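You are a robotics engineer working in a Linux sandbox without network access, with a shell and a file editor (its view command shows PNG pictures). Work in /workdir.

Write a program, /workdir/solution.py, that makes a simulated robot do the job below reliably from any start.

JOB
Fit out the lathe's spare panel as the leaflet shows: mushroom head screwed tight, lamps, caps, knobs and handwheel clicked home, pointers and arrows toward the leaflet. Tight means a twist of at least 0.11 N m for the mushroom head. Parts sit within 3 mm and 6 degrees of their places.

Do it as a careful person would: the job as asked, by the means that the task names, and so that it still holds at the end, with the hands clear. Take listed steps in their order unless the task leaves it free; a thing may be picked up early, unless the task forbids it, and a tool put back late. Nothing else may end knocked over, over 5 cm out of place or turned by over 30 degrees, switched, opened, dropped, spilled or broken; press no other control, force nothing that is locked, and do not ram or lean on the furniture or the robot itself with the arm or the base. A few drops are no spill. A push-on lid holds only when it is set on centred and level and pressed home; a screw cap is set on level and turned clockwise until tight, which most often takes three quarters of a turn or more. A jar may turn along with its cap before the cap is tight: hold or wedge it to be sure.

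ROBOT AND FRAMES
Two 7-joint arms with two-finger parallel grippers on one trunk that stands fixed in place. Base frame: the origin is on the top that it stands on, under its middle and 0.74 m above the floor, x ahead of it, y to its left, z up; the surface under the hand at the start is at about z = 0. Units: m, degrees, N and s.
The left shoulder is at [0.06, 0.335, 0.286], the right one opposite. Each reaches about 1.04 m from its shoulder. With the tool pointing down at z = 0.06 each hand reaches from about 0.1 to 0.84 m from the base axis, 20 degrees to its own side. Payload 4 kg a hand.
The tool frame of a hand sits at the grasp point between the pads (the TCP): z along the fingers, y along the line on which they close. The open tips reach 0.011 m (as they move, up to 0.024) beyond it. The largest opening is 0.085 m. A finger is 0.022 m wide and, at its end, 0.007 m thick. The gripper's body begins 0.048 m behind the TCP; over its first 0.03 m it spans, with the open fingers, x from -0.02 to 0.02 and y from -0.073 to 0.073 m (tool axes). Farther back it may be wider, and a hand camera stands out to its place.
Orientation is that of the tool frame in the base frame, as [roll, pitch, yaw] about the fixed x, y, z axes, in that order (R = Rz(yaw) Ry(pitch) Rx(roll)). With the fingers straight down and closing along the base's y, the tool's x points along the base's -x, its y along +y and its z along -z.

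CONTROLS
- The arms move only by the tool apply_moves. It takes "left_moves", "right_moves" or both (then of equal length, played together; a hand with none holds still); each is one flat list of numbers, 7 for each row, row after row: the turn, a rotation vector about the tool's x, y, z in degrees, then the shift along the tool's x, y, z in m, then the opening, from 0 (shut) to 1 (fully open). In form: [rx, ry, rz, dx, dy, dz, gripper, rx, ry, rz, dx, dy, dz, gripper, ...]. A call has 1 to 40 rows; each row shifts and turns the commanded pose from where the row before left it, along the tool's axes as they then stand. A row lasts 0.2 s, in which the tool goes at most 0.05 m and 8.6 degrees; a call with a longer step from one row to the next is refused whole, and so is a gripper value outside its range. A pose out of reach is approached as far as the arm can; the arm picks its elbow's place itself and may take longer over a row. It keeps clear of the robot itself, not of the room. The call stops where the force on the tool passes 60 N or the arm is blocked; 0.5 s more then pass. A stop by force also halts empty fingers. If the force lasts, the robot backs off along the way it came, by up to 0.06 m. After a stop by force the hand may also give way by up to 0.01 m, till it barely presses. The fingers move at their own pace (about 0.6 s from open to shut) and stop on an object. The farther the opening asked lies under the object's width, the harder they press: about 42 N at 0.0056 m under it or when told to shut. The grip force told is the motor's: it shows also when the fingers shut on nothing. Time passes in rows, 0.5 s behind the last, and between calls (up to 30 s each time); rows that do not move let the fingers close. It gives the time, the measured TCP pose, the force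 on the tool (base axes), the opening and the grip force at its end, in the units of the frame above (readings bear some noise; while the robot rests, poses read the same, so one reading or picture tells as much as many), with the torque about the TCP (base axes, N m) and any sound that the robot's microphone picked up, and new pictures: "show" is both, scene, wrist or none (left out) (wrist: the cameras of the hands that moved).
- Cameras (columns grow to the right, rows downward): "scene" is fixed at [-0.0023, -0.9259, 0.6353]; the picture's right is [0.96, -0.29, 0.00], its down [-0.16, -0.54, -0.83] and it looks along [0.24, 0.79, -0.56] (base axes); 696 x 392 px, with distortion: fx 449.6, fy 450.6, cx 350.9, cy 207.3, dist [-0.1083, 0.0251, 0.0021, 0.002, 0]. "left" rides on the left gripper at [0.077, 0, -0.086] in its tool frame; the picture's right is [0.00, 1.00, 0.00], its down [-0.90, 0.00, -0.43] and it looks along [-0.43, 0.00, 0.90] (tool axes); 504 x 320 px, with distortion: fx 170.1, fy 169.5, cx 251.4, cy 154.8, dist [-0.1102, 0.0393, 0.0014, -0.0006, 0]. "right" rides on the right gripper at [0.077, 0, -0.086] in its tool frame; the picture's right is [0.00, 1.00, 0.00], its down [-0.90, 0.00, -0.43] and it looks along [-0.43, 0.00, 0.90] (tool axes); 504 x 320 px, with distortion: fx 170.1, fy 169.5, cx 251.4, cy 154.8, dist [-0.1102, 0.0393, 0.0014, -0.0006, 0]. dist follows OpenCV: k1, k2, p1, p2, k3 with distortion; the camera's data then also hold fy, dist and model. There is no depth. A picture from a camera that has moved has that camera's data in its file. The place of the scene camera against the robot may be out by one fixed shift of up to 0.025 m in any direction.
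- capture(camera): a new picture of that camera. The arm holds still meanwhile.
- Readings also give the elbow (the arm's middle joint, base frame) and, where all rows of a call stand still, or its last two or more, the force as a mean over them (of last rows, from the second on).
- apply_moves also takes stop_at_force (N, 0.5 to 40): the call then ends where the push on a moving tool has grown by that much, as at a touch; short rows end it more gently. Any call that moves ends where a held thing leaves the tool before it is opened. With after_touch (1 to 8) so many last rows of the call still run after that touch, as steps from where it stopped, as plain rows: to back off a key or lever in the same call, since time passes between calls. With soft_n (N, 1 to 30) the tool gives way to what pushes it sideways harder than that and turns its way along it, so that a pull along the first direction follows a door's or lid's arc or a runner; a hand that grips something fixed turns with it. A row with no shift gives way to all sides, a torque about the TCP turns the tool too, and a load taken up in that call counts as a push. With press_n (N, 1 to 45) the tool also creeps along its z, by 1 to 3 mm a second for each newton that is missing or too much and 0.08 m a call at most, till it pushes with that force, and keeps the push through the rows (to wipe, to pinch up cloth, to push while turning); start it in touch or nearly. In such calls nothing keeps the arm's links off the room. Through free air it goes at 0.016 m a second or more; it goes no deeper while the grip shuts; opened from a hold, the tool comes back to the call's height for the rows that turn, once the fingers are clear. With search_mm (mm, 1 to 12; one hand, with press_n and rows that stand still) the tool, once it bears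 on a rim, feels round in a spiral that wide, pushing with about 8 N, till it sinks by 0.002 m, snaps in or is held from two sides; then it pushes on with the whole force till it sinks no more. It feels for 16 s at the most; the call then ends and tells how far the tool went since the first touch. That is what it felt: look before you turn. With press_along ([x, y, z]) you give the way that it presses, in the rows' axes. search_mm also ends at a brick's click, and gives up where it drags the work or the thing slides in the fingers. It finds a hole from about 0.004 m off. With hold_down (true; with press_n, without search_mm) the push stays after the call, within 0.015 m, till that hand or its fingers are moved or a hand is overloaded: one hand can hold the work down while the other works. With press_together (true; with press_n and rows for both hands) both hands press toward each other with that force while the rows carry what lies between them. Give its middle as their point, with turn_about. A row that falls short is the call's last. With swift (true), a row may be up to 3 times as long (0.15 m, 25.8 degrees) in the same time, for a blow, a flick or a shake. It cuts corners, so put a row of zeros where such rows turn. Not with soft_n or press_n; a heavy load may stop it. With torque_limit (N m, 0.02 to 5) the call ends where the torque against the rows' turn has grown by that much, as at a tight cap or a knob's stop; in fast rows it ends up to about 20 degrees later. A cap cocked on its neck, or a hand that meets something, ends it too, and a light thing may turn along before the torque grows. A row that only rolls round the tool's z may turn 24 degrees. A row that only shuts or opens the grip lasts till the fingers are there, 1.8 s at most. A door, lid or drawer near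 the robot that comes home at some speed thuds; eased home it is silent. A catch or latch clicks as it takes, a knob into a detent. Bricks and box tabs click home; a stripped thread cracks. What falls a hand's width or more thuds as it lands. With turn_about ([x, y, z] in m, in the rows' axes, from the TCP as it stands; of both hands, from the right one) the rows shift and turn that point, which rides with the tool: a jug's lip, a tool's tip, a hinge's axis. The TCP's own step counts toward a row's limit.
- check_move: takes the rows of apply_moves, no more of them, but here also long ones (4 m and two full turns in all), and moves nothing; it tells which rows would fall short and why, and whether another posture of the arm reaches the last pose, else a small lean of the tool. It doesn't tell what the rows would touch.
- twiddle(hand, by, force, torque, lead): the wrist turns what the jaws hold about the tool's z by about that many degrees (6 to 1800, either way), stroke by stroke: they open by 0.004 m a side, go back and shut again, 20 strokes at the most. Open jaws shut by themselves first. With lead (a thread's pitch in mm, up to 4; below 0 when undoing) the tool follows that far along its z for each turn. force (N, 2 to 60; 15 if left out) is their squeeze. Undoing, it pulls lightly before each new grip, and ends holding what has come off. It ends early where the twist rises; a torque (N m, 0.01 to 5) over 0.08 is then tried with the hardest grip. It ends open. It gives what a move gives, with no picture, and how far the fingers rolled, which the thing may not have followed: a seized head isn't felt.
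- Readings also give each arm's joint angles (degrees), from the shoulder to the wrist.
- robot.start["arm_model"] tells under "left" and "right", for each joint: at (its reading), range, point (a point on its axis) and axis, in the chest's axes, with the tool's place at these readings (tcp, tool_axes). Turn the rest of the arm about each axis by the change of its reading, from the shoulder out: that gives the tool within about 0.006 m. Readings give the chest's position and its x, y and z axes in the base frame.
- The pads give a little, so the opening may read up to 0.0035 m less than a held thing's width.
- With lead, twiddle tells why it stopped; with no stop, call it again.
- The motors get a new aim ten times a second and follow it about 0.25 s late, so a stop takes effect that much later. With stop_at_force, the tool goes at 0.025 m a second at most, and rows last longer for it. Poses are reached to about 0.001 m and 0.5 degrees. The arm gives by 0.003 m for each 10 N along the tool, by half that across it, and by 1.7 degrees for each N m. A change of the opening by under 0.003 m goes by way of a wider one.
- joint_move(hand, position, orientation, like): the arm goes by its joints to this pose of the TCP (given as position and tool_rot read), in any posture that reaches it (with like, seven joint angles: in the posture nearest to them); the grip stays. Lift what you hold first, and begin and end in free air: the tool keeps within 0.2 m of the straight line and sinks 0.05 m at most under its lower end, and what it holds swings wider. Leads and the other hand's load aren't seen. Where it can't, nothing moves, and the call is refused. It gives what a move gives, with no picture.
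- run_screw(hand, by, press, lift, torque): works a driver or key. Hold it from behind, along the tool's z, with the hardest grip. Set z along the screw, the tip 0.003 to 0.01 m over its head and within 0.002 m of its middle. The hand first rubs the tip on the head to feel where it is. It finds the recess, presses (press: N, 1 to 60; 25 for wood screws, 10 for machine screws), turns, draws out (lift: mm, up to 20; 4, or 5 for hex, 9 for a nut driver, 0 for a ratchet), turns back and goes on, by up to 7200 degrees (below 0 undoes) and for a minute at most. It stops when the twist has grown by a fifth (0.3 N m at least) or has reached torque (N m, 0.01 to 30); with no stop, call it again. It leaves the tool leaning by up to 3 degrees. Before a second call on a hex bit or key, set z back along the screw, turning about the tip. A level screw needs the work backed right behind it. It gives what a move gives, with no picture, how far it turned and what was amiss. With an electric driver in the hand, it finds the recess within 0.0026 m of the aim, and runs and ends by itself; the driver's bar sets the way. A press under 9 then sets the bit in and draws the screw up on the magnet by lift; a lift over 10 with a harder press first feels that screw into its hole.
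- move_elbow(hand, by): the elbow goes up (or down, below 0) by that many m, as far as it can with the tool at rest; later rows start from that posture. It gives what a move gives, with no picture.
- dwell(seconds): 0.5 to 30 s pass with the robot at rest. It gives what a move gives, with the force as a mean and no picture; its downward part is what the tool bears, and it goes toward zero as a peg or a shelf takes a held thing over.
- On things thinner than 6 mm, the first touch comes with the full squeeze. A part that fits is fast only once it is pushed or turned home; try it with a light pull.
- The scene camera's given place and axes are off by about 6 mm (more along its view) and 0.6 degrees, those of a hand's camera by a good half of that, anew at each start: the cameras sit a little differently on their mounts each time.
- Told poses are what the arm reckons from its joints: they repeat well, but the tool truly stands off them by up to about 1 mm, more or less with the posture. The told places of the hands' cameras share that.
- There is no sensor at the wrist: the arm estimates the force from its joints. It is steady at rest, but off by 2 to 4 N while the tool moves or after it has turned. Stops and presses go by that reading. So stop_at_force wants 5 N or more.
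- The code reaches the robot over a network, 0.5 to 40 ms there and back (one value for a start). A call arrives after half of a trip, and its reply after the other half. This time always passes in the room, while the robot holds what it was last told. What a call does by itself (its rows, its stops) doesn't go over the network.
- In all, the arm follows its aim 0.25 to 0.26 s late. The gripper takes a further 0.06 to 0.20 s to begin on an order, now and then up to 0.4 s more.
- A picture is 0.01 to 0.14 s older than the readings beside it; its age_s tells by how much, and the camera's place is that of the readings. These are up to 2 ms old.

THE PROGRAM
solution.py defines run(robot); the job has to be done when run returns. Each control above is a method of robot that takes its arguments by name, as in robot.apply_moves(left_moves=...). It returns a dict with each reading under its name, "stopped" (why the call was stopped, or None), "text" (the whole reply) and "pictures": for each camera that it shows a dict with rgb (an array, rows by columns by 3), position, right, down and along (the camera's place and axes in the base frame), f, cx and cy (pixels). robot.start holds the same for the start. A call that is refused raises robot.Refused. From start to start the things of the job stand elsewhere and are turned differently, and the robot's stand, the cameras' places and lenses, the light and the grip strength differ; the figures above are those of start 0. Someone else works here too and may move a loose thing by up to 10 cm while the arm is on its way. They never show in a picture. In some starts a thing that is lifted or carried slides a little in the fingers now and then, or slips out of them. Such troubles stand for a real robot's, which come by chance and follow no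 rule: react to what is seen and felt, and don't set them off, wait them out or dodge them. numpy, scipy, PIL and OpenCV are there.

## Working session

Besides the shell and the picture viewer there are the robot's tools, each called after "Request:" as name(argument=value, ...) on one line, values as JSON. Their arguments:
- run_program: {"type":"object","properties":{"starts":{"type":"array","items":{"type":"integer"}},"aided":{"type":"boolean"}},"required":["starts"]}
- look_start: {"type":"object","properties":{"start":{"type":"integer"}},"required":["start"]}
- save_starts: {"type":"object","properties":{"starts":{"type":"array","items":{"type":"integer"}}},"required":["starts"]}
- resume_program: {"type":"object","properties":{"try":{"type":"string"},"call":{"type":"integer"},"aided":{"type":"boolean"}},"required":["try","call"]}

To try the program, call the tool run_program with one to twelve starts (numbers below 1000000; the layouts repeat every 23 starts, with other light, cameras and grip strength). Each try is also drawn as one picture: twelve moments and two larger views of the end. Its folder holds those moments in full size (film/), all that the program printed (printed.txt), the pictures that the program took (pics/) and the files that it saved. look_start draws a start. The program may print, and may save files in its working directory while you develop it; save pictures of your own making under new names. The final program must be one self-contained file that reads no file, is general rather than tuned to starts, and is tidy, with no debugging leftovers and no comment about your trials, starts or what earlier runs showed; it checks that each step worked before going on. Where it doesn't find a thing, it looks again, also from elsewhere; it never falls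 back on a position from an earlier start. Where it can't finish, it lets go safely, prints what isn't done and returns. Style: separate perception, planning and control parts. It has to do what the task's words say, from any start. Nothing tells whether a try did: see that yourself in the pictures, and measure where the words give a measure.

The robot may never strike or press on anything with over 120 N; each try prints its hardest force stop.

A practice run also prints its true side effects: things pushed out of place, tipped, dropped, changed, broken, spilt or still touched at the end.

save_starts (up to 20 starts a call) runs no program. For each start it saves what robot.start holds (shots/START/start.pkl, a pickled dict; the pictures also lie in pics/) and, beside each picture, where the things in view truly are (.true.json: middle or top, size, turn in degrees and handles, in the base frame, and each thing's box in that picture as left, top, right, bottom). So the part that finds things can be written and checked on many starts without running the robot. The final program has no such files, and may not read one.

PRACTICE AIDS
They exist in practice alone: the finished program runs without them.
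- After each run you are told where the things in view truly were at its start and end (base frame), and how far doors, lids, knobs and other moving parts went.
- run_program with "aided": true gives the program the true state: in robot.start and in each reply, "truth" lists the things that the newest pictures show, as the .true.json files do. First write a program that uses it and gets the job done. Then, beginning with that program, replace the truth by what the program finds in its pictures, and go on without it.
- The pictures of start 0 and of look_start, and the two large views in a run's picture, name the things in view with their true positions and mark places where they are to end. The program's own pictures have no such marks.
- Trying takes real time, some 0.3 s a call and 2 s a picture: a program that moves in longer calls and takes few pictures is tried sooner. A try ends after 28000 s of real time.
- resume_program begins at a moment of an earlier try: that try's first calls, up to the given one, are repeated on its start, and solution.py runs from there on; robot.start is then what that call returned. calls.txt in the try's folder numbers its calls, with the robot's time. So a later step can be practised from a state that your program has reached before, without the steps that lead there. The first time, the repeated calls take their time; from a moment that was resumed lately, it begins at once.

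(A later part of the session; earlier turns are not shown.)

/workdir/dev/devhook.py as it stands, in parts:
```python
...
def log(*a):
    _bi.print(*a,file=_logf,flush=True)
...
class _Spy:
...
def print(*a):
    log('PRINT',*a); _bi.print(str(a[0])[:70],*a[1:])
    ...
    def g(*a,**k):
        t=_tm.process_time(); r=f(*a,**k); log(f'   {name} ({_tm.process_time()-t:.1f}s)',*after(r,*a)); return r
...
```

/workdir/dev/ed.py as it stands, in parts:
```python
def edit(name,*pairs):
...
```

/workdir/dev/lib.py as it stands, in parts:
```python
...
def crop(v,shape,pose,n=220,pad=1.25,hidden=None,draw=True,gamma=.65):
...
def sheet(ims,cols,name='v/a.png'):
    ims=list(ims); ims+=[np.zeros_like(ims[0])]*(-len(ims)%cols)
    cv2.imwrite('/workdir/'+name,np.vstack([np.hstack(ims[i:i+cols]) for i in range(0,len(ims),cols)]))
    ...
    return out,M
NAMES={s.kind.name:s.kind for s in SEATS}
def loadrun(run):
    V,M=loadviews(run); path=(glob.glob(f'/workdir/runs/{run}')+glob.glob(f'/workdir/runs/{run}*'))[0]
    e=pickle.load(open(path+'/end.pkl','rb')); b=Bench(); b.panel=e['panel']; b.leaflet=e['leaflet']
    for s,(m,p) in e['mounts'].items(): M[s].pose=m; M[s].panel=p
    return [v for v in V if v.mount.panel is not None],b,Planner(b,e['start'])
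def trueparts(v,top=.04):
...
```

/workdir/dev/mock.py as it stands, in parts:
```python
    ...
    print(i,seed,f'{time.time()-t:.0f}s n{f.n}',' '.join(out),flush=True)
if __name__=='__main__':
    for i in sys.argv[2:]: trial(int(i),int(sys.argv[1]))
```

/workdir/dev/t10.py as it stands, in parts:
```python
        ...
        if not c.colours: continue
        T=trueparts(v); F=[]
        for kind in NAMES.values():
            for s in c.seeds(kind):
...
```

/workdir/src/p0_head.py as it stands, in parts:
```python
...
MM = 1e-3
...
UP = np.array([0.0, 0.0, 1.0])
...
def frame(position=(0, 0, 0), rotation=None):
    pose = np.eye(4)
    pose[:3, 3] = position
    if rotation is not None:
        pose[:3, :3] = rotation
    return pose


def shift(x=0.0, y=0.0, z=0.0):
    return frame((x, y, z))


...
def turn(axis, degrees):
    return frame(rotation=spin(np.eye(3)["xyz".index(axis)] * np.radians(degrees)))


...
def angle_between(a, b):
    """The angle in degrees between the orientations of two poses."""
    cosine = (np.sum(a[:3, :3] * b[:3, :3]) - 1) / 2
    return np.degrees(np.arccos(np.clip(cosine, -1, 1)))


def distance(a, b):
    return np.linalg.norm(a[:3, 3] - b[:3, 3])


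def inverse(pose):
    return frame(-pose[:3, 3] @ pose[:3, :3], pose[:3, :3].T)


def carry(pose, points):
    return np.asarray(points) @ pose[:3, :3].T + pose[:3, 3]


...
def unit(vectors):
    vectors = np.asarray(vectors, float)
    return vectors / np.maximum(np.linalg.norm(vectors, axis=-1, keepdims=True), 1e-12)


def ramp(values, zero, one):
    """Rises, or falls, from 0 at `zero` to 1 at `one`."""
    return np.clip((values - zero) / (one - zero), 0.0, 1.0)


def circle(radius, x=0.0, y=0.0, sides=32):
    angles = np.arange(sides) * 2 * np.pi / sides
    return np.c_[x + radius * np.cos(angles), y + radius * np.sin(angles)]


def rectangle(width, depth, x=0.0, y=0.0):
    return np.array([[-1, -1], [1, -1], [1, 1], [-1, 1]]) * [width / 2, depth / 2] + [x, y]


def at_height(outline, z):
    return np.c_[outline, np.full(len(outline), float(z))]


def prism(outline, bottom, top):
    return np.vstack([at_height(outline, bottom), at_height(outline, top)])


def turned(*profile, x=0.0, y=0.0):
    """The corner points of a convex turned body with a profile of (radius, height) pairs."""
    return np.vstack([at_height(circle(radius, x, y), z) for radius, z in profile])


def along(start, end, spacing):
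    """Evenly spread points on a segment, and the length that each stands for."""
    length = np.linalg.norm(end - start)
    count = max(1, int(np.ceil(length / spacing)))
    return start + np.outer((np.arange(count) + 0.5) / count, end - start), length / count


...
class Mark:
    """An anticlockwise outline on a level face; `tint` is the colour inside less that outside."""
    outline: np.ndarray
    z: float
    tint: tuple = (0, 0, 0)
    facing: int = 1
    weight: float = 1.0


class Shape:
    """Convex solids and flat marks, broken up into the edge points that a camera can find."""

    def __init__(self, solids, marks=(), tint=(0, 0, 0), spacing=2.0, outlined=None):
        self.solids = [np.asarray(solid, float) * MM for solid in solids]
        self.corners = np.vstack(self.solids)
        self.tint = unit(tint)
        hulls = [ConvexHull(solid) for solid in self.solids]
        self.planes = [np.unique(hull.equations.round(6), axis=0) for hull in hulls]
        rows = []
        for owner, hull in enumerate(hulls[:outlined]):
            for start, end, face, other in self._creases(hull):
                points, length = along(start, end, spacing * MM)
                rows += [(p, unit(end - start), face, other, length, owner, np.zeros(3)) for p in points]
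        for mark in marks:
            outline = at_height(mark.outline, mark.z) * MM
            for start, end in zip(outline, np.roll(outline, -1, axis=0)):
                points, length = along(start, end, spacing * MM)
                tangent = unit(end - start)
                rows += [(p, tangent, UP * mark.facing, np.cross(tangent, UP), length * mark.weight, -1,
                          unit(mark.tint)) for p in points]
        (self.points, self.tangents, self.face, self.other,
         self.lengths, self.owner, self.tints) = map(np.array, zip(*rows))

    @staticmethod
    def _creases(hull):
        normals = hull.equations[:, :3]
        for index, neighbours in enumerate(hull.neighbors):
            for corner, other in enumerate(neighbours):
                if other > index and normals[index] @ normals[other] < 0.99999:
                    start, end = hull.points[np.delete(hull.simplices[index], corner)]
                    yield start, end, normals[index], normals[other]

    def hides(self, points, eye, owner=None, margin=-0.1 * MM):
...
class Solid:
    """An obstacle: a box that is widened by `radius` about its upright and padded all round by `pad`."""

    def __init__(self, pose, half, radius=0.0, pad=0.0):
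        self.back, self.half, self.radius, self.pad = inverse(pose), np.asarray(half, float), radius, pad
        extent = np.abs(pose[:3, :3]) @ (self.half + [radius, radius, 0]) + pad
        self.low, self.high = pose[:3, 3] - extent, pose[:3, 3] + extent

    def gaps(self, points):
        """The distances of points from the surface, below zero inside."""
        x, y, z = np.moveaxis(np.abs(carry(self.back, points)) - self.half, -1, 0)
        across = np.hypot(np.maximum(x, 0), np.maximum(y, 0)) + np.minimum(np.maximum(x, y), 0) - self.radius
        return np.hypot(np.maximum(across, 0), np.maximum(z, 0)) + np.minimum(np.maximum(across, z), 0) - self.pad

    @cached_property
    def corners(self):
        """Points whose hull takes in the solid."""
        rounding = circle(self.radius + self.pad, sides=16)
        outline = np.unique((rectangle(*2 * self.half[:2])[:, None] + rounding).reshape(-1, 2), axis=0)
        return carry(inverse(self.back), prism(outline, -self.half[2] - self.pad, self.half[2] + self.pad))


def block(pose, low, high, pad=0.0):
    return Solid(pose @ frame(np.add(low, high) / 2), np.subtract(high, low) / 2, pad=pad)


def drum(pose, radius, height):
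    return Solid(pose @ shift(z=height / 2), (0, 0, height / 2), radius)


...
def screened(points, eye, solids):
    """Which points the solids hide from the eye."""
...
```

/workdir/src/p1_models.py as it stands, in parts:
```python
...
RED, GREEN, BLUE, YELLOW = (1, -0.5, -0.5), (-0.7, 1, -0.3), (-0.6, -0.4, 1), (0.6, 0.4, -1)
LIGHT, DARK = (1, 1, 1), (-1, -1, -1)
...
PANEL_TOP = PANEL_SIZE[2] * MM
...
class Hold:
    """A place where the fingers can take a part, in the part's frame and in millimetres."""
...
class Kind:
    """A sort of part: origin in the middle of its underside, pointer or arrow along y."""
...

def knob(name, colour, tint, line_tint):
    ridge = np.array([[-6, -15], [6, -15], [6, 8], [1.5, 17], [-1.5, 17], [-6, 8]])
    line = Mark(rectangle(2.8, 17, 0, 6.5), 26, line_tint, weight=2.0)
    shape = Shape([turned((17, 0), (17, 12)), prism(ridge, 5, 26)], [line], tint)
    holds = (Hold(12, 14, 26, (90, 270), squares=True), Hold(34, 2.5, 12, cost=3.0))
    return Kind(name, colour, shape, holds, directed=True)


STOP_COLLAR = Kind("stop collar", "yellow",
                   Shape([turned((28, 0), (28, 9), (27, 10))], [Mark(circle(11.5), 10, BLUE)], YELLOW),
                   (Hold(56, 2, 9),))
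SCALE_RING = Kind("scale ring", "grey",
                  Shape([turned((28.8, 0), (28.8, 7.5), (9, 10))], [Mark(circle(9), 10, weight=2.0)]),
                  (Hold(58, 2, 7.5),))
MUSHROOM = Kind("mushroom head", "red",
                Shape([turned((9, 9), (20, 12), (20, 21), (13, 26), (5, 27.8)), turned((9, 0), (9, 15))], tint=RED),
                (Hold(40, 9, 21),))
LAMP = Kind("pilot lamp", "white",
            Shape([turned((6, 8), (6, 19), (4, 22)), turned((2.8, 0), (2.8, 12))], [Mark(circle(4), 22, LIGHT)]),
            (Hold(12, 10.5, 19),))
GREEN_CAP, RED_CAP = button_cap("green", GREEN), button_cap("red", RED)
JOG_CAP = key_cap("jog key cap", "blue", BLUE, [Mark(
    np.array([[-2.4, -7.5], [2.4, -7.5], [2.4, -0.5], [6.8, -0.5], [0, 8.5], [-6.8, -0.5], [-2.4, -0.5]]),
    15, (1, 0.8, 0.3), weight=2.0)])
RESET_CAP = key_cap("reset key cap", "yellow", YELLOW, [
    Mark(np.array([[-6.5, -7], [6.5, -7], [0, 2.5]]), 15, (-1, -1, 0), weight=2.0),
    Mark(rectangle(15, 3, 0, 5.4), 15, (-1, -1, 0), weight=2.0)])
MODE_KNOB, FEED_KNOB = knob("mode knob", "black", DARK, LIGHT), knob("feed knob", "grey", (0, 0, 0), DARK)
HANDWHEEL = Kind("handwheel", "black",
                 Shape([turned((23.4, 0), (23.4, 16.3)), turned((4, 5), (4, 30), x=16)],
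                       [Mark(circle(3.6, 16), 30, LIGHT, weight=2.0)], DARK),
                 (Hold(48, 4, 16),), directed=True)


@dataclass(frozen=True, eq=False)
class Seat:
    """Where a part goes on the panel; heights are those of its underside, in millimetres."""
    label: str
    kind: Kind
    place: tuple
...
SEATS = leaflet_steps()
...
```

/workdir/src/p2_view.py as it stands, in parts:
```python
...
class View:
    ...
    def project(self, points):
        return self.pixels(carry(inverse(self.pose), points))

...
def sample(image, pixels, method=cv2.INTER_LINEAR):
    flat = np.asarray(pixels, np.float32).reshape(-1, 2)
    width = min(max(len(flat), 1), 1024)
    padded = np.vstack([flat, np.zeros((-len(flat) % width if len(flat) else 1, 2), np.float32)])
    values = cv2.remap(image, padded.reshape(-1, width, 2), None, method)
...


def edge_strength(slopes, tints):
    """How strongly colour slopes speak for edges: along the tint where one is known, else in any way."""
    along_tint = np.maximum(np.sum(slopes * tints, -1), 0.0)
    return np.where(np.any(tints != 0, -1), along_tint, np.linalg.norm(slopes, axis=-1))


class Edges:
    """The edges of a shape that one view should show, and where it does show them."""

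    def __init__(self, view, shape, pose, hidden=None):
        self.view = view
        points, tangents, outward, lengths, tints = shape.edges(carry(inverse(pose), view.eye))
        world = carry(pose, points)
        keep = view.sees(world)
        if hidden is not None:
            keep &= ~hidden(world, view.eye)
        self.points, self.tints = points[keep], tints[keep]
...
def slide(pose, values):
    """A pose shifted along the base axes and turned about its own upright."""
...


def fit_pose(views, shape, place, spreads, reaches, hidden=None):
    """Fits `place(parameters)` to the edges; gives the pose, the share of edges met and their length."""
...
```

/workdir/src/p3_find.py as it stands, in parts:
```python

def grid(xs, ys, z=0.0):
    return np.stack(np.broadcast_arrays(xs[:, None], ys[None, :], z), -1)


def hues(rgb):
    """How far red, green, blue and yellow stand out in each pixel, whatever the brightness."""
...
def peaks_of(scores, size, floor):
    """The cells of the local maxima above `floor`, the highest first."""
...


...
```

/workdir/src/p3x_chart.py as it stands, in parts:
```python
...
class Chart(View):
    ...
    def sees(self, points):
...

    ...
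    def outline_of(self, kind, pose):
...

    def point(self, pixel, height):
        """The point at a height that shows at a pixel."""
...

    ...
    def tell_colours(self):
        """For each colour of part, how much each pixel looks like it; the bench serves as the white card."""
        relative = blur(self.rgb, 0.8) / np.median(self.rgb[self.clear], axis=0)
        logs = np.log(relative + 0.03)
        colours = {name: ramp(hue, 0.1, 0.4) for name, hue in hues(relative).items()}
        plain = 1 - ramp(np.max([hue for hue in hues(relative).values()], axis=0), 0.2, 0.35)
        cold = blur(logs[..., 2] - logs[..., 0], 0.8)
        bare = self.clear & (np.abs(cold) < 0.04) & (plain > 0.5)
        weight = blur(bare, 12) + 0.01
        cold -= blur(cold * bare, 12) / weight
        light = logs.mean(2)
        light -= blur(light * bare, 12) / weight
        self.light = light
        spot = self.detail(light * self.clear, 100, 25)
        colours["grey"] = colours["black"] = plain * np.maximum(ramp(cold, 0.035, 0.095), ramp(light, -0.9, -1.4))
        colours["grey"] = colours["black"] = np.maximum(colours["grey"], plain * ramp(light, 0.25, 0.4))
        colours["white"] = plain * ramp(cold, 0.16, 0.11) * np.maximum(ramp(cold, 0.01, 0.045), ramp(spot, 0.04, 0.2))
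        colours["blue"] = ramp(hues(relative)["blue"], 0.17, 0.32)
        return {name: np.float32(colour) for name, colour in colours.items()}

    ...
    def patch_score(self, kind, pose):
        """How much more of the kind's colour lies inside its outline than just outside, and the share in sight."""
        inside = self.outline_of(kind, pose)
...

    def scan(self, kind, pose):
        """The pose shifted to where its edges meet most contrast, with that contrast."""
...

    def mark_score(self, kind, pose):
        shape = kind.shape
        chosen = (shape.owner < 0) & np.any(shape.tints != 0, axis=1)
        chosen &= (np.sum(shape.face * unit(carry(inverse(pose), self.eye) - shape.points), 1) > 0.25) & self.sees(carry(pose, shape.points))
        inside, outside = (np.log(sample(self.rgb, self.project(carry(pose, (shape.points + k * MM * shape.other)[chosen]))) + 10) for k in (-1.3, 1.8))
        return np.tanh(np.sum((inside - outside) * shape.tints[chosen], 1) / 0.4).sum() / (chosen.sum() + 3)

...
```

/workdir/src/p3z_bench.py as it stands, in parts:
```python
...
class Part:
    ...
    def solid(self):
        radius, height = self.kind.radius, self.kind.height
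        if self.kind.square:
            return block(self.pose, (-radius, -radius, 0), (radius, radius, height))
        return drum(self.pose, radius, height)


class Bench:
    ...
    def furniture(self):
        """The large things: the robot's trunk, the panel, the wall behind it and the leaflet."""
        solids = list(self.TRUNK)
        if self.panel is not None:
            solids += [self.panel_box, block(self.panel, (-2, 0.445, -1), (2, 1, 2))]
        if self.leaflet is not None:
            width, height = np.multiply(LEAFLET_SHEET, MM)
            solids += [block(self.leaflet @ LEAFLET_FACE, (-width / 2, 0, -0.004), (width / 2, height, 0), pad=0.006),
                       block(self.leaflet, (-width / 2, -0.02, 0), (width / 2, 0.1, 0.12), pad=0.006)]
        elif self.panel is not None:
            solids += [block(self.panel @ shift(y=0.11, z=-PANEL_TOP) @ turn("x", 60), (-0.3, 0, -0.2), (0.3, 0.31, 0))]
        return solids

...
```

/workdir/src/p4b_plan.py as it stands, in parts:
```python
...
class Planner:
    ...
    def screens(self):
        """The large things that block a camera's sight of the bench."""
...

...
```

```bash
cd /workdir && cat > dev/t11.py <<'E'
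from dev.lib import *
import collections
R=pickle.load(open('/tmp/deta.pkl','rb'))+pickle.load(open('/tmp/detb.pkl','rb'))
TP=collections.defaultdict(list); FP=collections.defaultdict(list); MISS=collections.defaultdict(list)
for run,i,T,F in R:
    for name,pose,(patch,seen),d in T:
        if seen<.8 or d>.38: continue
        m=[f for f in F if f[0]==name and distance(f[1],pose)<.006]
        if not m: MISS[name].append((run[9:],i,round(d,2),round(float(patch),2))); continue
        f=max(m,key=lambda f:f[2]); rival=max([g[2] for g in F if g[0]!=name and distance(g[1],pose)<.02],default=0)
        TP[name].append((d,f[2],*f[4],distance(f[1],pose)*1e3,angle_between(f[1],pose),f[2]-rival))
    for f in F:
        if not any(distance(f[1],t[1])<NAMES[t[0]].radius+.012 for t in T): FP[f[0]].append((f[2],*f[4],f[3],int(run[9:]),i,*(f[1][:2,3]*1e3)))
for k,x in TP.items():
    x=np.array(x); print(k,len(x),'miss',MISS[k][:6])
    print('   ',*[f'{n}{np.percentile(x[:,j],q)}' for n,j,q in(('c',1,[0,10,50]),('p',2,[0,10,50]),('s',3,[0,10,50]),('m',4,[0,10,50]),('L',6,[0,50,100]),('e',7,[50,90,100]),('a',8,[50,90,100]),('gap',9,[0,10,50]))])
    for f in sorted(FP[k],reverse=True)[:3]: print('      FP',np.array(f))
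E
python3 -m dev.t11 | sed 's/  */ /g'
```

```text
scale ring 24 miss []
 c[1.37 1.47 1.59] p[0.82 0.87 0.94] s[0.45 0.55 0.67] m[0. 0. 0.] L[0.17 0.53 0.75] e[0.99 2.1 3.64] a[0. 0. 0.] gap[0.51 0.54 0.77]
 FP [ 0.83 0.49 0.34 0. 0.76 -0.39 0.24 1. 39. 236.85 265.5 ]
 FP [ 0.82 0.46 0.37 0. 0.75 -0.28 0.16 1. 32. 235.71 262.05]
 FP [ 0.82 0.53 0.3 0. 0.97 -0.58 0.27 1. 12. 220.84 284.56]
feed knob 63 miss []
 c[1.49 1.72 1.95] p[0.74 0.8 0.89] s[0.51 0.61 0.69] m[0. 0.61 0.8 ] L[-0.6 -0.24 0.09] e[1.1 1.63 3.05] a[ 0.65 2.33 18.04] gap[-0.12 0.42 0.6 ]
 FP [ 1.4 0.55 0.49 0.73 1. -0.06 0.26 9. 21. 233.92 249.23]
 FP [ 1.39 0.58 0.45 0.7 0.76 -0.54 0.24 2. 32. 181.97 116.98]
 FP [ 1.38 0.53 0.49 0.72 1. -0.07 0.26 9. 23. 234.34 249.23]
handwheel 51 miss []
 c[1.28 1.51 1.92] p[0.7 0.77 0.83] s[0.55 0.59 0.69] m[-0.13 0.02 0.87] L[-1.1 -0.68 -0.37] e[1.05 2.06 2.69] a[ 1.39 13.24 137.95] gap[0.3 0.38 0.74]
 FP [ 1.08 0.55 0.22 0.62 0.96 -0.1 0.2 2. 33. 179.61 173.74]
 FP [ 1.03 0.53 0.24 0.52 0.77 -0.02 0.34 10. 8. 230.44 224.56]
 FP [ 1.03 0.32 0.34 0.72 1. -0.39 0.29 9. 6. 239.06 311.3 ]
jog key cap 69 miss []
 c[1.51 1.6 1.79] p[0.65 0.68 0.72] s[0.42 0.49 0.65] m[0.64 0.76 0.85] L[-0.74 -0.31 0.05] e[0.88 2. 3.19] a[ 1.6 91.98 179.95] gap[0.71 0.86 1.03]
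mushroom head 44 miss []
 c[1.16 1.41 1.63] p[0.75 0.93 0.98] s[0.28 0.49 0.65] m[0. 0. 0.] L[-0.8 -0.57 -0.17] e[1.2 2.14 2.74] a[0. 0. 0.] gap[0.06 0.46 0.6 ]
 FP [ 0.79 0.68 0.42 0. 0.51 -0.65 0.33 6. 60. 298.76 82.08]
 FP [ 0.73 0.64 0.31 0. 0.53 -0.7 0.33 10. 66. 296.28 83.6 ]
 FP [ 0.71 0.55 0.3 0. 0.58 -0.65 0.31 10. 58. 321.09 87.84]
pilot lamp 91 miss [('1', 17, np.float64(0.33), 0.26), ('1', 20, np.float64(0.32), 0.26), ('2', 6, np.float64(0.35), 0.28), ('7', 22, np.float64(0.35), 0.1), ('7', 24, np.float64(0.26), 0.41)]
 c[0.52 1.2 1.57] p[0.24 0.33 0.5 ] s[0.26 0.5 0.67] m[-0.22 0.57 0.75] L[-0.25 -0.02 0.23] e[0.91 2.29 4.48] a[0. 0. 0.] gap[0.52 1.2 1.57]
 FP [ 1.53 0.74 0.52 0.54 0.99 0.55 0.23 1. 43. 287.95 163.49]
 FP [ 1.47 0.51 0.63 0.67 0.99 0.45 0.26 1. 5. 303.21 -166.78]
 FP [ 1.46 0.49 0.65 0.65 0.99 0.43 0.23 2. 28. 254.03 18.53]
green button cap 46 miss []
 c[0.54 0.93 1.1 ] p[0.45 0.49 0.79] s[0.08 0.26 0.4 ] m[0. 0. 0.] L[-1.12 -0.49 0.13] e[1.21 2.47 4.61] a[0. 0. 0.] gap[-0.39 0.04 1.04]
 FP [ 0.41 0.6 0.2 0. 0.36 -0.59 0.32 9. 51. 224.56 174.44]
 FP [ 0.35 0.83 0.38 0. 0.2 -0.61 0.33 10. 58. 219.41 84.39]
reset key cap 59 miss []
 c[1.76 1.79 2.03] p[0.74 0.83 0.89] s[0.57 0.62 0.71] m[0.58 0.64 0.84] L[-0.58 -0.24 0.07] e[0.96 1.84 3.84] a[0.85 2.21 4.98] gap[1.39 1.57 1.77]
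stop collar 14 miss []
 c[1.35 1.41 1.51] p[0.88 0.88 0.89] s[0.5 0.52 0.57] m[-0.14 -0.1 0.07] L[-0.28 -0.07 0.16] e[0.75 1.25 2.95] a[0. 0. 0.] gap[0.65 0.74 0.96]
mode knob 48 miss []
 c[1.43 1.74 1.88] p[0.55 0.61 0.68] s[0.61 0.68 0.76] m[0.41 0.8 0.86] L[-1.27 -0.74 -0.2 ] e[0.79 1.61 1.87] a[ 0.76 2.22 104.91] gap[0.19 0.47 0.65]
 FP [ 1.36 0.66 0.51 0.54 0.66 0.06 0.24 2. 67. 243.1 -307.94]
 FP [ 1.32 0.77 0.65 0. 0.65 -0.31 0.34 2. 48. 185.86 97.32]
 FP [ 1.27 0.77 0.39 0.21 0.8 -0.53 0.3 4. 10. 227.07 153.86]
red button cap 42 miss [('10', 24, np.float64(0.26), 0.89)]
 c[1.16 1.24 1.43] p[0.83 0.87 0.91] s[0.28 0.35 0.5 ] m[0. 0. 0.] L[-1.13 -0.49 0.11] e[1.08 3.4 4.81] a[0. 0. 0.] gap[0.07 0.38 0.52]
 FP [ 0.58 0.5 0.26 0. 0.53 -0.75 0.33 10. 66. 302.54 83.55]
 FP [ 0.57 0.71 0.13 0. 0.48 -0.6 0.29 6. 44. 340.35 79.02]
 FP [ 0.57 0.68 0.11 0. 0.51 -0.61 0.29 6. 36. 340.59 80.94]
```

```bash
cd /workdir && cat > dev/t9.py <<'E'
from dev.lib import *
RACK=Shape([prism(rectangle(70,24),0,20),prism(rectangle(104,20),0,2.5)],[Mark(circle(3.5,x),20,DARK) for x in(-16,16)])
TAB=Shape([prism(rectangle(296+40,24),-45,-42)])
ims=[];tabs=[]
for run in ('011_start0','012_start1','012_start2','012_start4','012_start6','012_start9','012_start10'):
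    V,b,pl=loadrun(run); pose=b.panel@shift(-.315,-.066,-.045)
    c=[v for v in V if v.sees(carry(pose,RACK.corners)).all() and np.linalg.norm(v.eye-pose[:3,3])<.26 and not screened(carry(pose,RACK.corners),v.eye,pl.screens()).any()]
    c.sort(key=lambda v:np.linalg.norm(v.eye-pose[:3,3]))
    ims+=[crop(v,RACK,pose,n=300,pad=1.3) for v in c[:2]]
    for s in(-1,1):
        T=Shape([prism(rectangle(20,22,s*158),-45,-42)]); q=carry(b.panel,T.corners)
        c=[v for v in V if v.sees(q).all() and np.linalg.norm(v.eye-q[0])<.24 and s*carry(inverse(b.panel),v.eye)[0]>.17]
        tabs+=[crop(v,T,b.panel,n=300,pad=2.5) for v in c[:1]]
sheet(ims[:10]+tabs[:5],5)
E
python3 -m dev.t9
```

```text
(no output)
```

View /workdir/v/a.png

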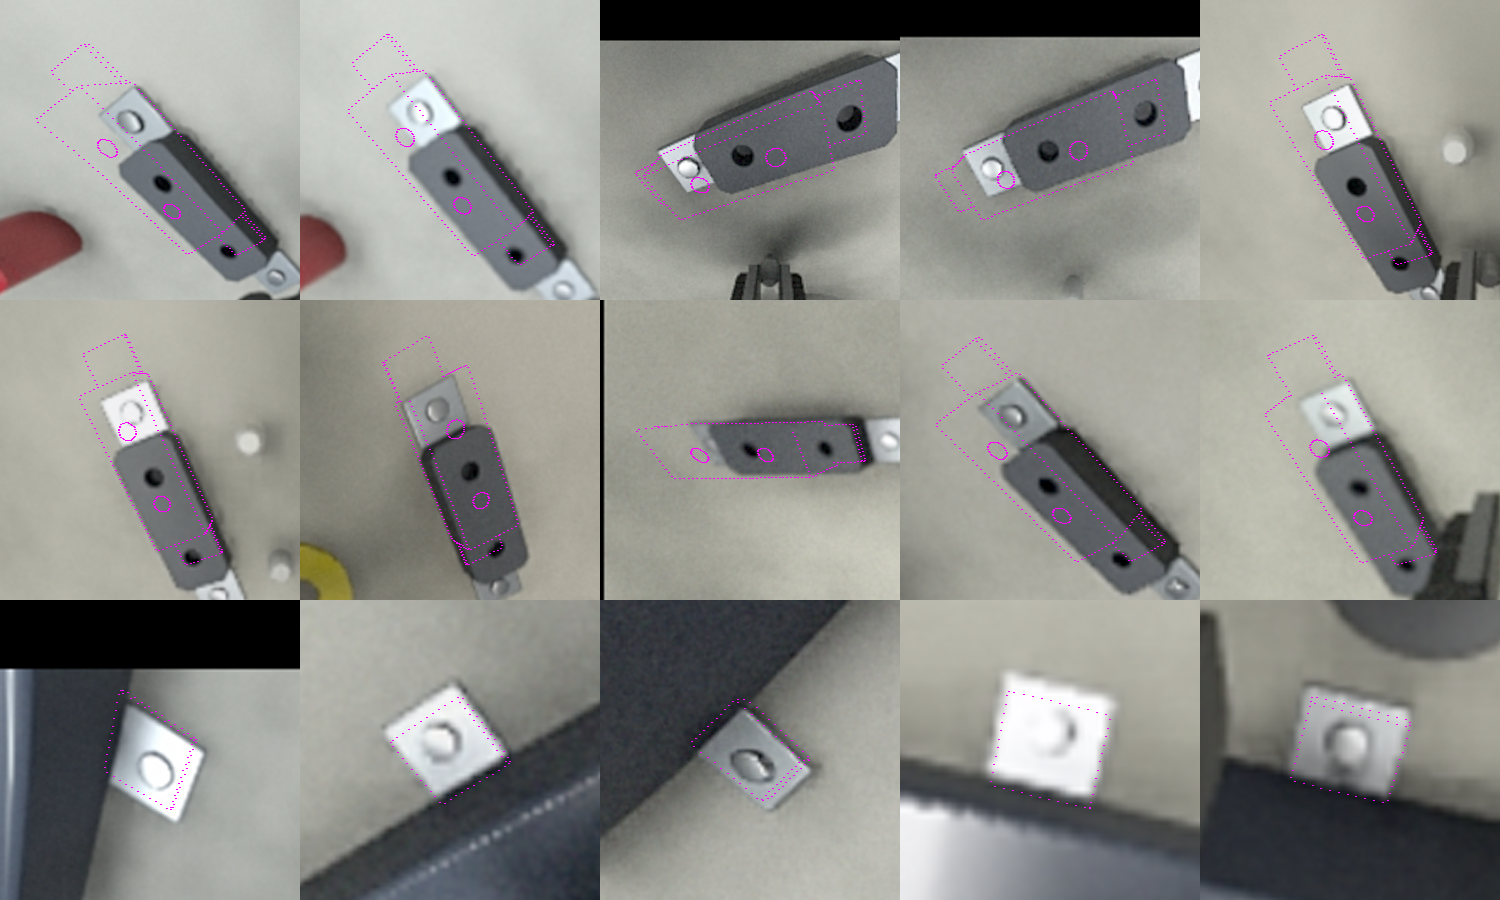

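```bash
cd /workdir && cat > dev/fitdim.py <<'E'
from dev.lib import *
from scipy.optimize import minimize
def quality(shape,obs):
    tot=0;n=0
    for v,pose in obs:
        e=Edges(v,shape,pose); a,d=(sample(s,e.pixels) for s in v.slopes); st=edge_strength(-(a*e.normals[:,:1]+d*e.normals[:,1:]),e.tints)
        tot+=np.sqrt(st)@e.lengths; n+=e.lengths.sum()
    return tot/n
def fitdim(make,x0,obs,steps=(2,1,.5,.25)):
    x=np.array(x0,float); best=quality(make(x),obs)
    for st in steps:
        for _ in range(6):
            imp=False
            for i in range(len(x)):
                for s in(st,-st):
                    y=x.copy(); y[i]+=s; q=quality(make(y),obs)
                    if q>best: best,x,imp=q,y,True
            if not imp: break
    return x,best
RUNS=('011_start0','012_start1','012_start2','012_start4','012_start6','012_start9','012_start10')
if __name__=='__main__':
    obs=[]
    for run in RUNS:
        V,b,pl=loadrun(run); pose=b.panel@shift(-.338,-.066,-.045); q=carry(pose,prism(rectangle(.09,.024),0,.02))
        c=[v for v in V if v.sees(q).all() and np.linalg.norm(v.eye-pose[:3,3])<.26 and not screened(q,v.eye,pl.screens()).any()]
        obs+=[(v,pose) for v in c[:4]]
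    def make(x):
        cx,cy,L,W,H,s,T,TW=x
        return Shape([prism(rectangle(L,W,cx,cy),0,H),prism(rectangle(T,TW,cx,cy),0,2.5)],[Mark(circle(3.2,cx+k*s,cy,12),H,DARK,weight=3) for k in(-1,1)],spacing=4)
    x,q=fitdim(make,[0,0,64,24,16,18,108,22],obs); print(len(obs),x,q)
    sheet([crop(v,make(x),p,n=250,pad=1.2) for v,p in obs[::3][:6]],6)
E
python3 -m dev.fitdim
```

```text
13 [ 1.    2.75 65.   22.    6.   12.   95.   22.  ] 2.5516269942077017
```

View /workdir/v/a.png

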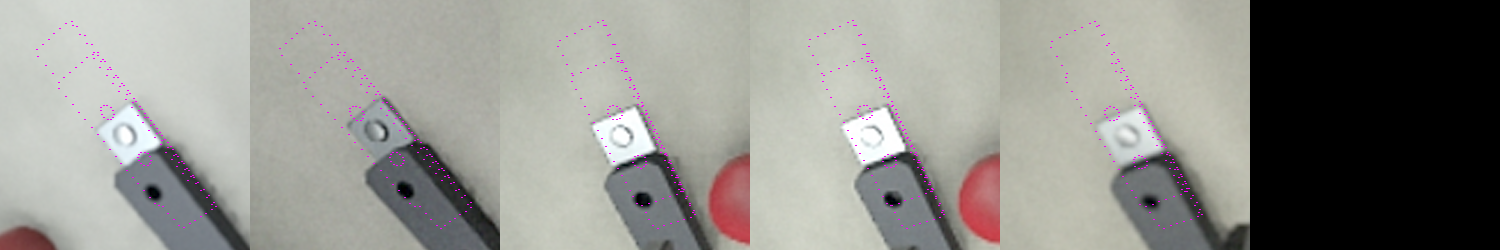

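```bash
cd /workdir && sed -i 's/shift(-.338,-.066/shift(-.290,-.064/' dev/fitdim.py && python3 -m dev.fitdim && cat > dev/t9.py <<'E'
from dev.fitdim import *
import collections
O=collections.defaultdict(list)
for run in RUNS:
    V,b,pl=loadrun(run)
    for v in V:
        for p in trueparts(v):
            q=carry(p.pose,p.kind.shape.corners[::4]); d=np.linalg.norm(v.eye-p.centre)
            if .13<d<.24 and v.sees(q).all() and not screened(q,v.eye,pl.screens()).any(): O[p.kind.name].append((v,p.pose))
def thin(o,n=26): return o[::max(1,len(o)//n)]
ims=[]
for name,make,x0 in(
 ('mushroom head',lambda x:Shape([turned((9,x[0]),(x[1],x[2]),(x[1],x[3]),(16,x[4]),(10,x[5]),(3,28)),turned((x[6],0),(x[6],15))],tint=RED),[9,20,12,20,24,26.5,9]),
 ('red button cap',lambda x:Shape([turned((x[0],0),(x[0],x[1]),(x[2],29.3))],tint=RED),[15,27,13]),
 ('pilot lamp',lambda x:Shape([turned((x[0],x[1]),(x[0],x[2]),(x[3],22)),turned((x[4],0),(x[4],12))],[Mark(circle(x[5]),22,LIGHT)]),[6,8,19,4,2.8,4.5])):
    o=thin(O[name]); x,q=fitdim(make,x0,o,(1,.5,.25)); print(name,len(o),x,q,quality(make(x0),o))
    o=sorted(O[name],key=lambda a:unit(a[0].eye-a[1][:3,3])[2]); ims+=[crop(v,make(x),p,n=200,pad=1.3) for v,p in o[:12:2]]
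sheet(ims,6,'v/b.png')
a=cv2.imread('v/a.png');b=cv2.imread('v/b.png');cv2.imwrite('v/a.png',np.vstack([cv2.resize(a,(1200,200)),b]))
E
python3 -m dev.t9
```

```text
16 [ -0.5    0.    70.75  27.25  15.5   20.25 114.5   22.  ] 4.677964317298376Traceback (most recent call last):
  File "<frozen runpy>", line 203, in _run_module_as_main
  File "<frozen runpy>", line 88, in _run_code
  File "/workdir/dev/t9.py", line 16, in <module>
    o=thin(O[name]); x,q=fitdim(make,x0,o,(1,.5,.25)); print(name,len(o),x,q,quality(make(x0),o))
                         ~~~~~~^^^^^^^^^^^^^^^^^^^^^^
  File "/workdir/dev/fitdim.py", line 16, in fitdim
    y=x.copy(); y[i]+=s; q=quality(make(y),obs)
                                   ~~~~^^^
  File "/workdir/dev/t9.py", line 13, in <lambda>
    ('mushroom head',lambda x:Shape([turned((9,x[0]),(x[1],x[2]),(x[1],x[3]),(16,x[4]),(10,x[5]),(3,28)),turned((x[6],0),(x[6],15))],tint=RED),[9,20,12,20,24,26.5,9]),
                              ~~~~~^^^^^^^^^^^^^^^^^^^^^^^^^^^^^^^^^^^^^^^^^^^^^^^^^^^^^^^^^^^^^^^^^^^^^^^^^^^^^^^^^^^^^^^^^^^^^^^^^^^^^^^^^^^
  File "/workdir/src/p0_head.py", line 144, in __init__
    hulls = [ConvexHull(solid) for solid in self.solids]
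             ~~~~~~~~~~^^^^^^^
  File "scipy/spatial/_qhull.pyx", line 2492, in scipy.spatial._qhull.ConvexHull.__init__
  File "scipy/spatial/_qhull.pyx", line 356, in scipy.spatial._qhull._Qhull.__init__
scipy.spatial._qhull.QhullError: QH6013 qhull input error: input is less than 3-dimensional since all points have the same x coordinate    0

While executing:  | qhull i Qt
Options selected for Qhull 2020.2.r 2020/08/31:
  run-id 1668879141  incidence  Qtriangulate  _pre-merge  _zero-centrum
  _max-width 0.015  Error-roundoff 1.3e-17  _one-merge 9.4e-17
  _near-inside 4.7e-16  Visible-distance 2.7e-17  U-max-coplanar 2.7e-17
  Width-outside 5.4e-17  _wide-facet 1.6e-16  _maxoutside 1.1e-16
```

View /workdir/v/a.png

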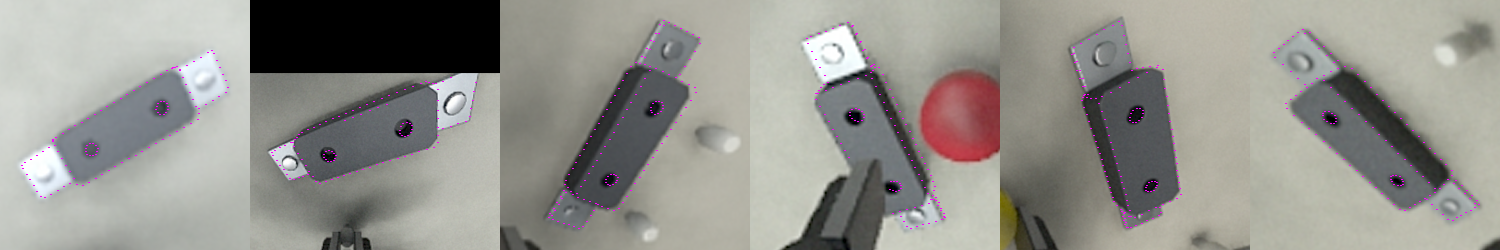

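```bash
cd /workdir && sed -i 's/turned((x\[6\],0),(x\[6\],15))/turned((9,0),(9,15))/; s/24,26.5,9\]/24,26.5]/; s/turned((x\[4\],0),(x\[4\],12))/turned((2.8,0),(2.8,12))/' dev/t9.py && python3 -m dev.t9
```

```text
mushroom head 21 [ 9.5  19.5  13.   23.25 26.   24.  ] 4.1435249634412905 3.82660430670623
red button cap 30 [14.25 28.5  12.75] 3.3427747042185927 3.2392721032395673
pilot lamp 27 [ 5.75  6.25 16.25  4.25  2.8   4.25] 4.007961073787241 3.9566608438704014
```

View /workdir/v/b.png

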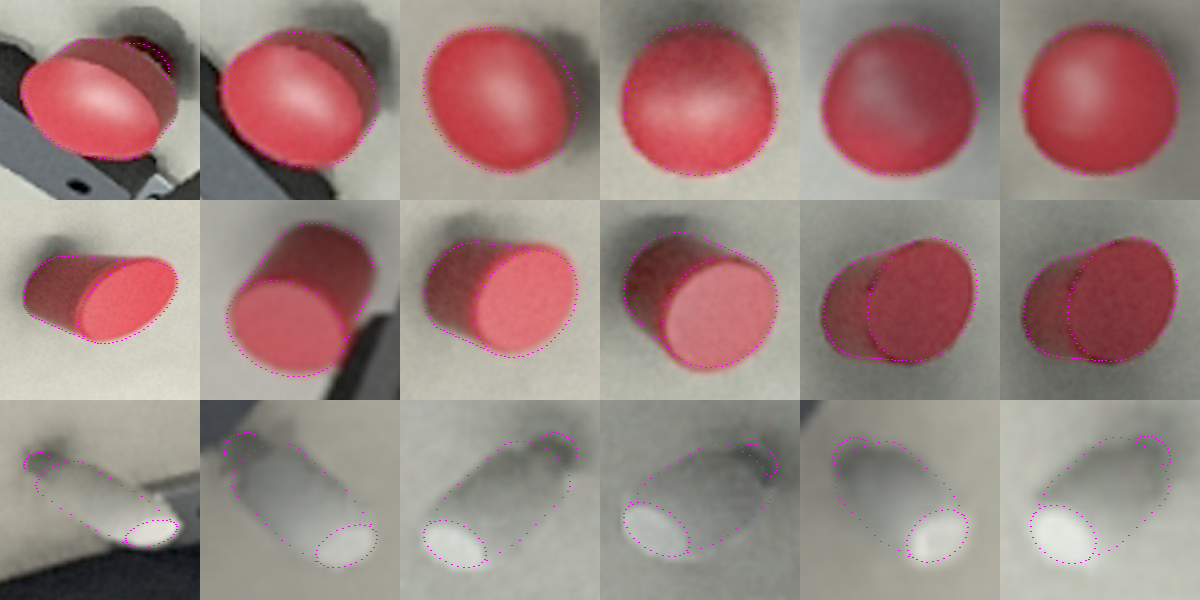

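```bash
cd /workdir && python3 - <<'E'
from dev.ed import edit
edit('p0',('''    facing: int = 1
    weight: float = 1.0
''','''    facing: int = 1
    weight: float = 1.0

    def depths(self, points):
        """How far inside the outline the points lie; below zero outside."""
        return np.array([cv2.pointPolygonTest(np.float32(self.outline), point, True) for point in points.tolist()])


class Print:
    """The marks of one face as a pattern of sample points, to be compared with a picture."""

    def __init__(self, marks):
        corners = np.vstack([mark.outline for mark in marks])
        spots = grid(*(np.arange(low - 3, high + 3.1, 0.8) for low, high in zip(corners.min(0), corners.max(0))))
        spots = spots.reshape(-1, 3)[:, :2]
        depths = np.max([mark.depths(spots) for mark in marks], axis=0)
        self.points, self.pattern = at_height(spots[depths > -4], marks[0].z) * MM, ramp(depths[depths > -4], -1, 1)
        self.tint, self.facing = unit(marks[0].tint), marks[0].facing
'''),('''        self.tint = unit(tint)
        hulls''','''        self.tint = unit(tint)
        self.marks = marks
        hulls'''),('''    @staticmethod
    def _creases''','''    @cached_property
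    def prints(self):
        faces = ([mark for mark in self.marks if mark.facing == facing and any(mark.tint)] for facing in (1, -1))
        return [Print(marks) for marks in faces if marks]

    @staticmethod
    def _creases'''),('''def along(start''','''def grid(xs, ys, z=0.0):
    return np.stack(np.broadcast_arrays(xs[:, None], ys[None, :], z), -1)


def along(start'''))
edit('p3_find',('''def grid(xs, ys, z=0.0):
    return np.stack(np.broadcast_arrays(xs[:, None], ys[None, :], z), -1)


''',''))
edit('p2',('''    """How strongly colour slopes speak''','\n\nclass Edges','''    """How strongly colour slopes speak for edges; where a tint is known, they must lean its way."""
    along_tint = np.where(np.any(tints != 0, -1), np.sum(slopes * tints, -1), np.inf)
    return np.clip(3 * along_tint, 0.0, np.linalg.norm(slopes, axis=-1))
'''))
edit('p1',('turned((9, 9), (20, 12), (20, 21), (13, 26), (5, 27.8))','turned((9, 10), (20, 13), (20, 23), (14, 26), (6, 27.8))'),
('turned((6, 8), (6, 19), (4, 22)), turned((2.8, 0), (2.8, 12))], [Mark(circle(4), 22, LIGHT)]','turned((6, 7), (6, 17), (4.3, 22)), turned((2.8, 0), (2.8, 12))], [Mark(circle(4.3), 22, LIGHT)]'),
('''                 (Hold(48, 4, 16),), directed=True)
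''','''                 (Hold(48, 4, 16),), directed=True)
RACK = Kind("lamp rack", "grey",
            Shape([prism(rectangle(70, 28), 0, 16), prism(rectangle(114, 22), 0, 3)],
                  [Mark(circle(3.2, x), 16, DARK, weight=2.0) for x in (-20, 20)], spacing=3.0),
            (), directed=True, square=True)
KINDS = (STOP_COLLAR, SCALE_RING, MUSHROOM, LAMP, GREEN_CAP, RED_CAP, JOG_CAP, RESET_CAP, MODE_KNOB, FEED_KNOB,
         HANDWHEEL, RACK)
'''),('knob("mode knob", "black", DARK, LIGHT), knob("feed knob", "grey", (0, 0, 0), DARK)','knob("mode knob", DARK, LIGHT), knob("feed knob", (0, 0, 0), DARK)'),
('def knob(name, colour, tint','def knob(name, tint'),('return Kind(name, colour, shape, holds, directed=True)','return Kind(name, "grey", shape, holds, directed=True)'),('Kind("handwheel", "black"','Kind("handwheel", "grey"'),
('[Mark(circle(11.5), 10, BLUE)]','[Mark(circle(11.5), 10)]'))
edit('p3z',('''        radius, height = self.kind.radius, self.kind.height
        if self.kind.square:
            return block(self.pose, (-radius, -radius, 0), (radius, radius, height))
        return drum(self.pose, radius, height)
''','''        if self.kind.square:
            return block(self.pose, self.kind.shape.corners.min(0), self.kind.shape.corners.max(0))
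        return drum(self.pose, self.kind.radius, self.kind.height)
'''),('''[self.panel_box, block(self.panel, (-2, 0.445, -1), (2, 1, 2))]''','''[self.panel_box, block(self.panel, (-0.172, -0.012, -PANEL_TOP), (0.172, 0.012, 0.005 - PANEL_TOP)),
                       block(self.panel, (-2, 0.445, -1), (2, 1, 2))]'''),
("the panel, the wall","the panel with its lugs, the wall"))
edit('p3x',('''        colours["grey"] = colours["black"] = plain * np''','''        colours["white"]''','''        colours["grey"] = plain * np.max([ramp(cold, 0.035, 0.095), ramp(light, -0.7, -1.2), ramp(light, 0.25, 0.4)], axis=0)
'''),('ramp(hue, 0.1, 0.4) for','ramp(hue, 0.1, 0.4 if name != "green" else 0.2) for'),
('''    def mark_score(self''',None,'''    def print_score(self, kind, pose):
        """How well the print that faces the camera matches; middling where there is none to be seen."""
        for face in kind.shape.prints:
            points = carry(pose, face.points)
            seen = self.sees(points)
            if face.facing * pose[:3, 2] @ unit(self.eye - points[0]) > 0.3 and seen.mean() > 0.6:
                shades = np.log(sample(self.rgb, self.project(points[seen])) + 10) @ face.tint
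                (spread, shared), (_, own) = np.cov(shades, face.pattern[seen])
                return shared / np.sqrt((spread + 0.03 ** 2) * own)
        return 0.35

    def match(self, kind, seed):
        """The likeliest pose of a part of the kind at a seed."""
        start = frame(self.point(seed, self.level + kind.height / 2) - UP * kind.height / 2)
        poses = [start @ turn("z", yaw) for yaw in range(0, 360 if kind.directed else 1, 12)]
        if max(np.prod(self.patch_score(kind, pose)) for pose in poses[::3]) < 0.15:
            return None
        scores, guesses = zip(*(self.scan(kind, pose) for pose in poses))
        scores = np.array(scores)
        best = None
        for (index,) in peaks_of(scores, 3, 0.75 * scores.max())[:4]:
            pose, share, _ = fit_pose([self], kind.shape, lambda values: slide(guesses[index], values),
                                      [2 * MM, 2 * MM, 1e-6, 0.15 if kind.directed else 1e-5], (2.5, 1.5))
            patch, seen = self.patch_score(kind, pose)
            mark = self.print_score(kind, pose)
            part = Part(kind, pose, (patch + share + 0.7 * mark) * ramp(seen, 0.0, 0.7), np.linalg.norm(pose[:3, 3] - self.eye))
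            part.info = (patch, share, mark, seen, np.median(self.light[self.outline_of(kind, pose)]))
            if best is None or part.certainty > best.certainty:
                best = part
        return best
'''))
edit('t10',('NAMES.values()','KINDS'),('T=trueparts(v);','T=trueparts(v)+[Part(RACK,b.panel@shift(-.2905,-.064,-.045))];'))
edit('lib',('NAMES={s.kind.name:s.kind for s in SEATS}','NAMES={k.name:k for k in KINDS}'))
E
cat > dev/det.sh <<'E'
cd /workdir; export OMP_NUM_THREADS=1 OPENBLAS_NUM_THREADS=1
python3 -m dev.t10 a 011_start0 012_start1 012_start2 012_start4 & python3 -m dev.t10 b 012_start6 012_start7 012_start9 012_start10; wait
E
bash dev/det.sh | tail -1; python3 -m dev.t11 | sed 's/  */ /g; s/np.float64//g'
```

```text
012_start10 48 165.5726466178894
scale ring 24 miss []
 c[1.62 1.71 1.83] p[0.82 0.87 0.94] s[0.45 0.55 0.67] m[0.35 0.35 0.35] L[0.17 0.53 0.75] e[0.99 2.1 3.64] a[0. 0. 0.] gap[0.69 0.76 0.91]
 FP [ 1.07 0.69 0.13 0.35 0.78 -1.16 0.27 1. 22. 476.79 192.01]
 FP [ 0.94 0.57 0.16 0.35 0.68 -0.71 0.19 1. 22. 537.63 458.34]
 FP [ 0.94 0.49 0.2 0.35 0.8 -1.16 0.23 1. 13. 498.27 -172.02]
feed knob 63 miss []
 c[1.76 1.86 2.13] p[0.78 0.81 0.89] s[0.52 0.61 0.69] m[0.35 0.41 0.78] L[-0.6 -0.24 0.09] e[1.09 1.63 3.01] a[ 0.65 2.6 16.64] gap[0. 0.46 0.75]
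 FP [ 1.12 0.56 0.31 0.35 0.71 -0.97 0.23 1. 22. 534.6 544.9 ]
 FP [ 0.87 0.59 0.31 0.35 0.53 -0.53 0.35 10. 12. 543.96 -268.82]
 FP [ 0.81 0.75 0.66 0.35 0.34 -0.76 0.38 4. 14. 127.27 -548.11]
handwheel 51 miss []
 c[1.4 1.65 1.99] p[0.72 0.8 0.85] s[0.48 0.61 0.7 ] m[0.05 0.21 0.69] L[-1.1 -0.68 -0.37] e[1.1 1.94 2.74] a[ 1.16 7.22 141.59] gap[0.16 0.25 0.68]
 FP [ 1.09 0.59 0.26 0.35 0.82 -0.63 0.18 1. 22. 532.1 451.3 ]
 FP [ 0.88 0.48 0.22 0.35 0.65 -1.04 0.23 10. 25. 494.11 119.53]
 FP [ 0.83 0.38 0.21 0.35 0.89 -0.73 0.22 1. 13. 500.16 -188.27]
jog key cap 69 miss []
 c[1.72 1.93 2.09] p[0.66 0.68 0.72] s[0.53 0.62 0.74] m[0.35 0.86 0.91] L[-0.74 -0.32 0.05] e[0.88 2.13 3.25] a[ 1.31 4.08 96.47] gap[0.96 1.11 1.24]
lamp rack 44 miss [('0', 28, (0.26), 0.9), ('0', 29, (0.35), 0.93), ('0', 51, (0.33), 0.94), ('0', 52, (0.31), 0.93), ('0', 67, (0.34), 0.93), ('1', 32, (0.15), 0.94)]
 c[1.43 1.66 2.02] p[0.78 0.79 0.89] s[0.38 0.41 0.6 ] m[0.35 0.35 0.83] L[-0.72 -0.52 -0.28] e[1.48 4.04 4.88] a[175.24 179.08 179.97] gap[0.5 0.7 1.08]
 FP [ 1.45 0.76 0.44 0.35 0.94 -0.47 0.28 1. 13. 348.03 -285.62]
 FP [ 1.3 0.76 0.3 0.35 0.7 -0.39 0.42 4. 14. 75.68 -385.19]
 FP [ 1.24 0.61 0.39 0.35 0.73 -0.19 0.44 10. 9. 172.34 -157.19]
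mushroom head 43 miss []
 c[1.62 1.8 1.97] p[0.84 0.95 0.97] s[0.5 0.59 0.77] m[0.35 0.35 0.35] L[-0.8 -0.56 -0.18] e[0.95 1.57 1.94] a[0. 0. 0.] gap[0.25 0.45 0.62]
 FP [ 0.95 0.6 0.32 0.35 0.57 -0.69 0.33 10. 66. 297.24 83.61]
 FP [ 0.92 0.75 0.38 0.35 0.47 -0.68 0.33 1. 69. 298.7 177.61]
 FP [ 0.91 0.53 0.22 0.35 0.64 -0.63 0.31 10. 58. 319.43 88.92]
pilot lamp 92 miss [('1', 20, (0.32), 0.24), ('2', 6, (0.35), 0.28), ('7', 22, (0.35), 0.1), ('7', 24, (0.26), 0.4)]
 c[0.48 1.4 1.76] p[0.24 0.32 0.48] s[0.24 0.48 0.7 ] m[-0.2 0.61 0.83] L[-0.25 -0.03 0.23] e[0.91 2.47 4.75] a[0. 0. 0.] gap[0.48 1.4 1.76]
 FP [ 1.49 0.66 0.49 0.48 0.84 0.24 0.35 10. 8. 399.12 -37.4 ]
 FP [ 1.35 0.64 0.42 0.42 0.99 0.26 0.36 1. 7. 401.84 60.87]
 FP [ 1.34 0.71 0.38 0.35 0.72 0.26 0.26 1. 25. 396.17 -42.87]
green button cap 46 miss []
 c[1.52 1.6 1.77] p[0.85 0.87 0.9 ] s[0.39 0.48 0.63] m[0.35 0.35 0.35] L[-1.12 -0.49 0.14] e[1.25 2.57 4.12] a[0. 0. 0.] gap[0.65 0.84 1.55]
 FP [ 0.6 0.65 0.24 0.35 0.37 -0.59 0.32 9. 51. 224.71 174.64]
reset key cap 59 miss []
 c[1.86 2.14 2.31] p[0.75 0.83 0.89] s[0.61 0.68 0.79] m[0.35 0.87 0.92] L[-0.56 -0.24 0.07] e[1. 1.82 3.85] a[0.76 1.81 3.82] gap[0.9 1.42 1.58]
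stop collar 14 miss []
 c[1.76 1.78 1.88] p[0.87 0.88 0.89] s[0.64 0.64 0.75] m[0.35 0.35 0.35] L[-0.29 -0.07 0.16] e[0.67 1.33 3.18] a[0. 0. 0.] gap[1.04 1.07 1.2 ]
mode knob 48 miss []
 c[1.57 1.89 2.03] p[0.64 0.69 0.74] s[0.63 0.68 0.76] m[0.35 0.7 0.79] L[-1.27 -0.74 -0.2 ] e[0.77 1.61 1.89] a[ 0.83 2.08 51.06] gap[-0.01 0.5 0.78]
 FP [ 1.11 0.55 0.32 0.35 0.69 -0.96 0.23 1. 22. 534.29 544.11]
 FP [ 0.84 0.61 0.29 0.35 0.51 -0.54 0.35 10. 12. 543.65 -268.94]
 FP [ 0.77 0.72 0.63 0.35 0.33 -0.72 0.39 4. 14. 123.9 -549.49]
red button cap 43 miss []
 c[1.46 1.68 1.79] p[0.83 0.87 0.91] s[0.34 0.52 0.64] m[0.35 0.35 0.35] L[-1.13 -0.5 0.12] e[1.09 3.4 4.89] a[0. 0. 0.] gap[0.02 0.4 0.62]
 FP [ 0.82 0.51 0.25 0.35 0.57 -0.69 0.34 1. 69. 301.63 184.19]
 FP [ 0.78 0.7 0.17 0.35 0.49 -0.59 0.29 6. 44. 338.92 78.5 ]
 FP [ 0.77 0.71 0.18 0.35 0.47 -0.64 0.29 6. 36. 340.93 79.59]
```

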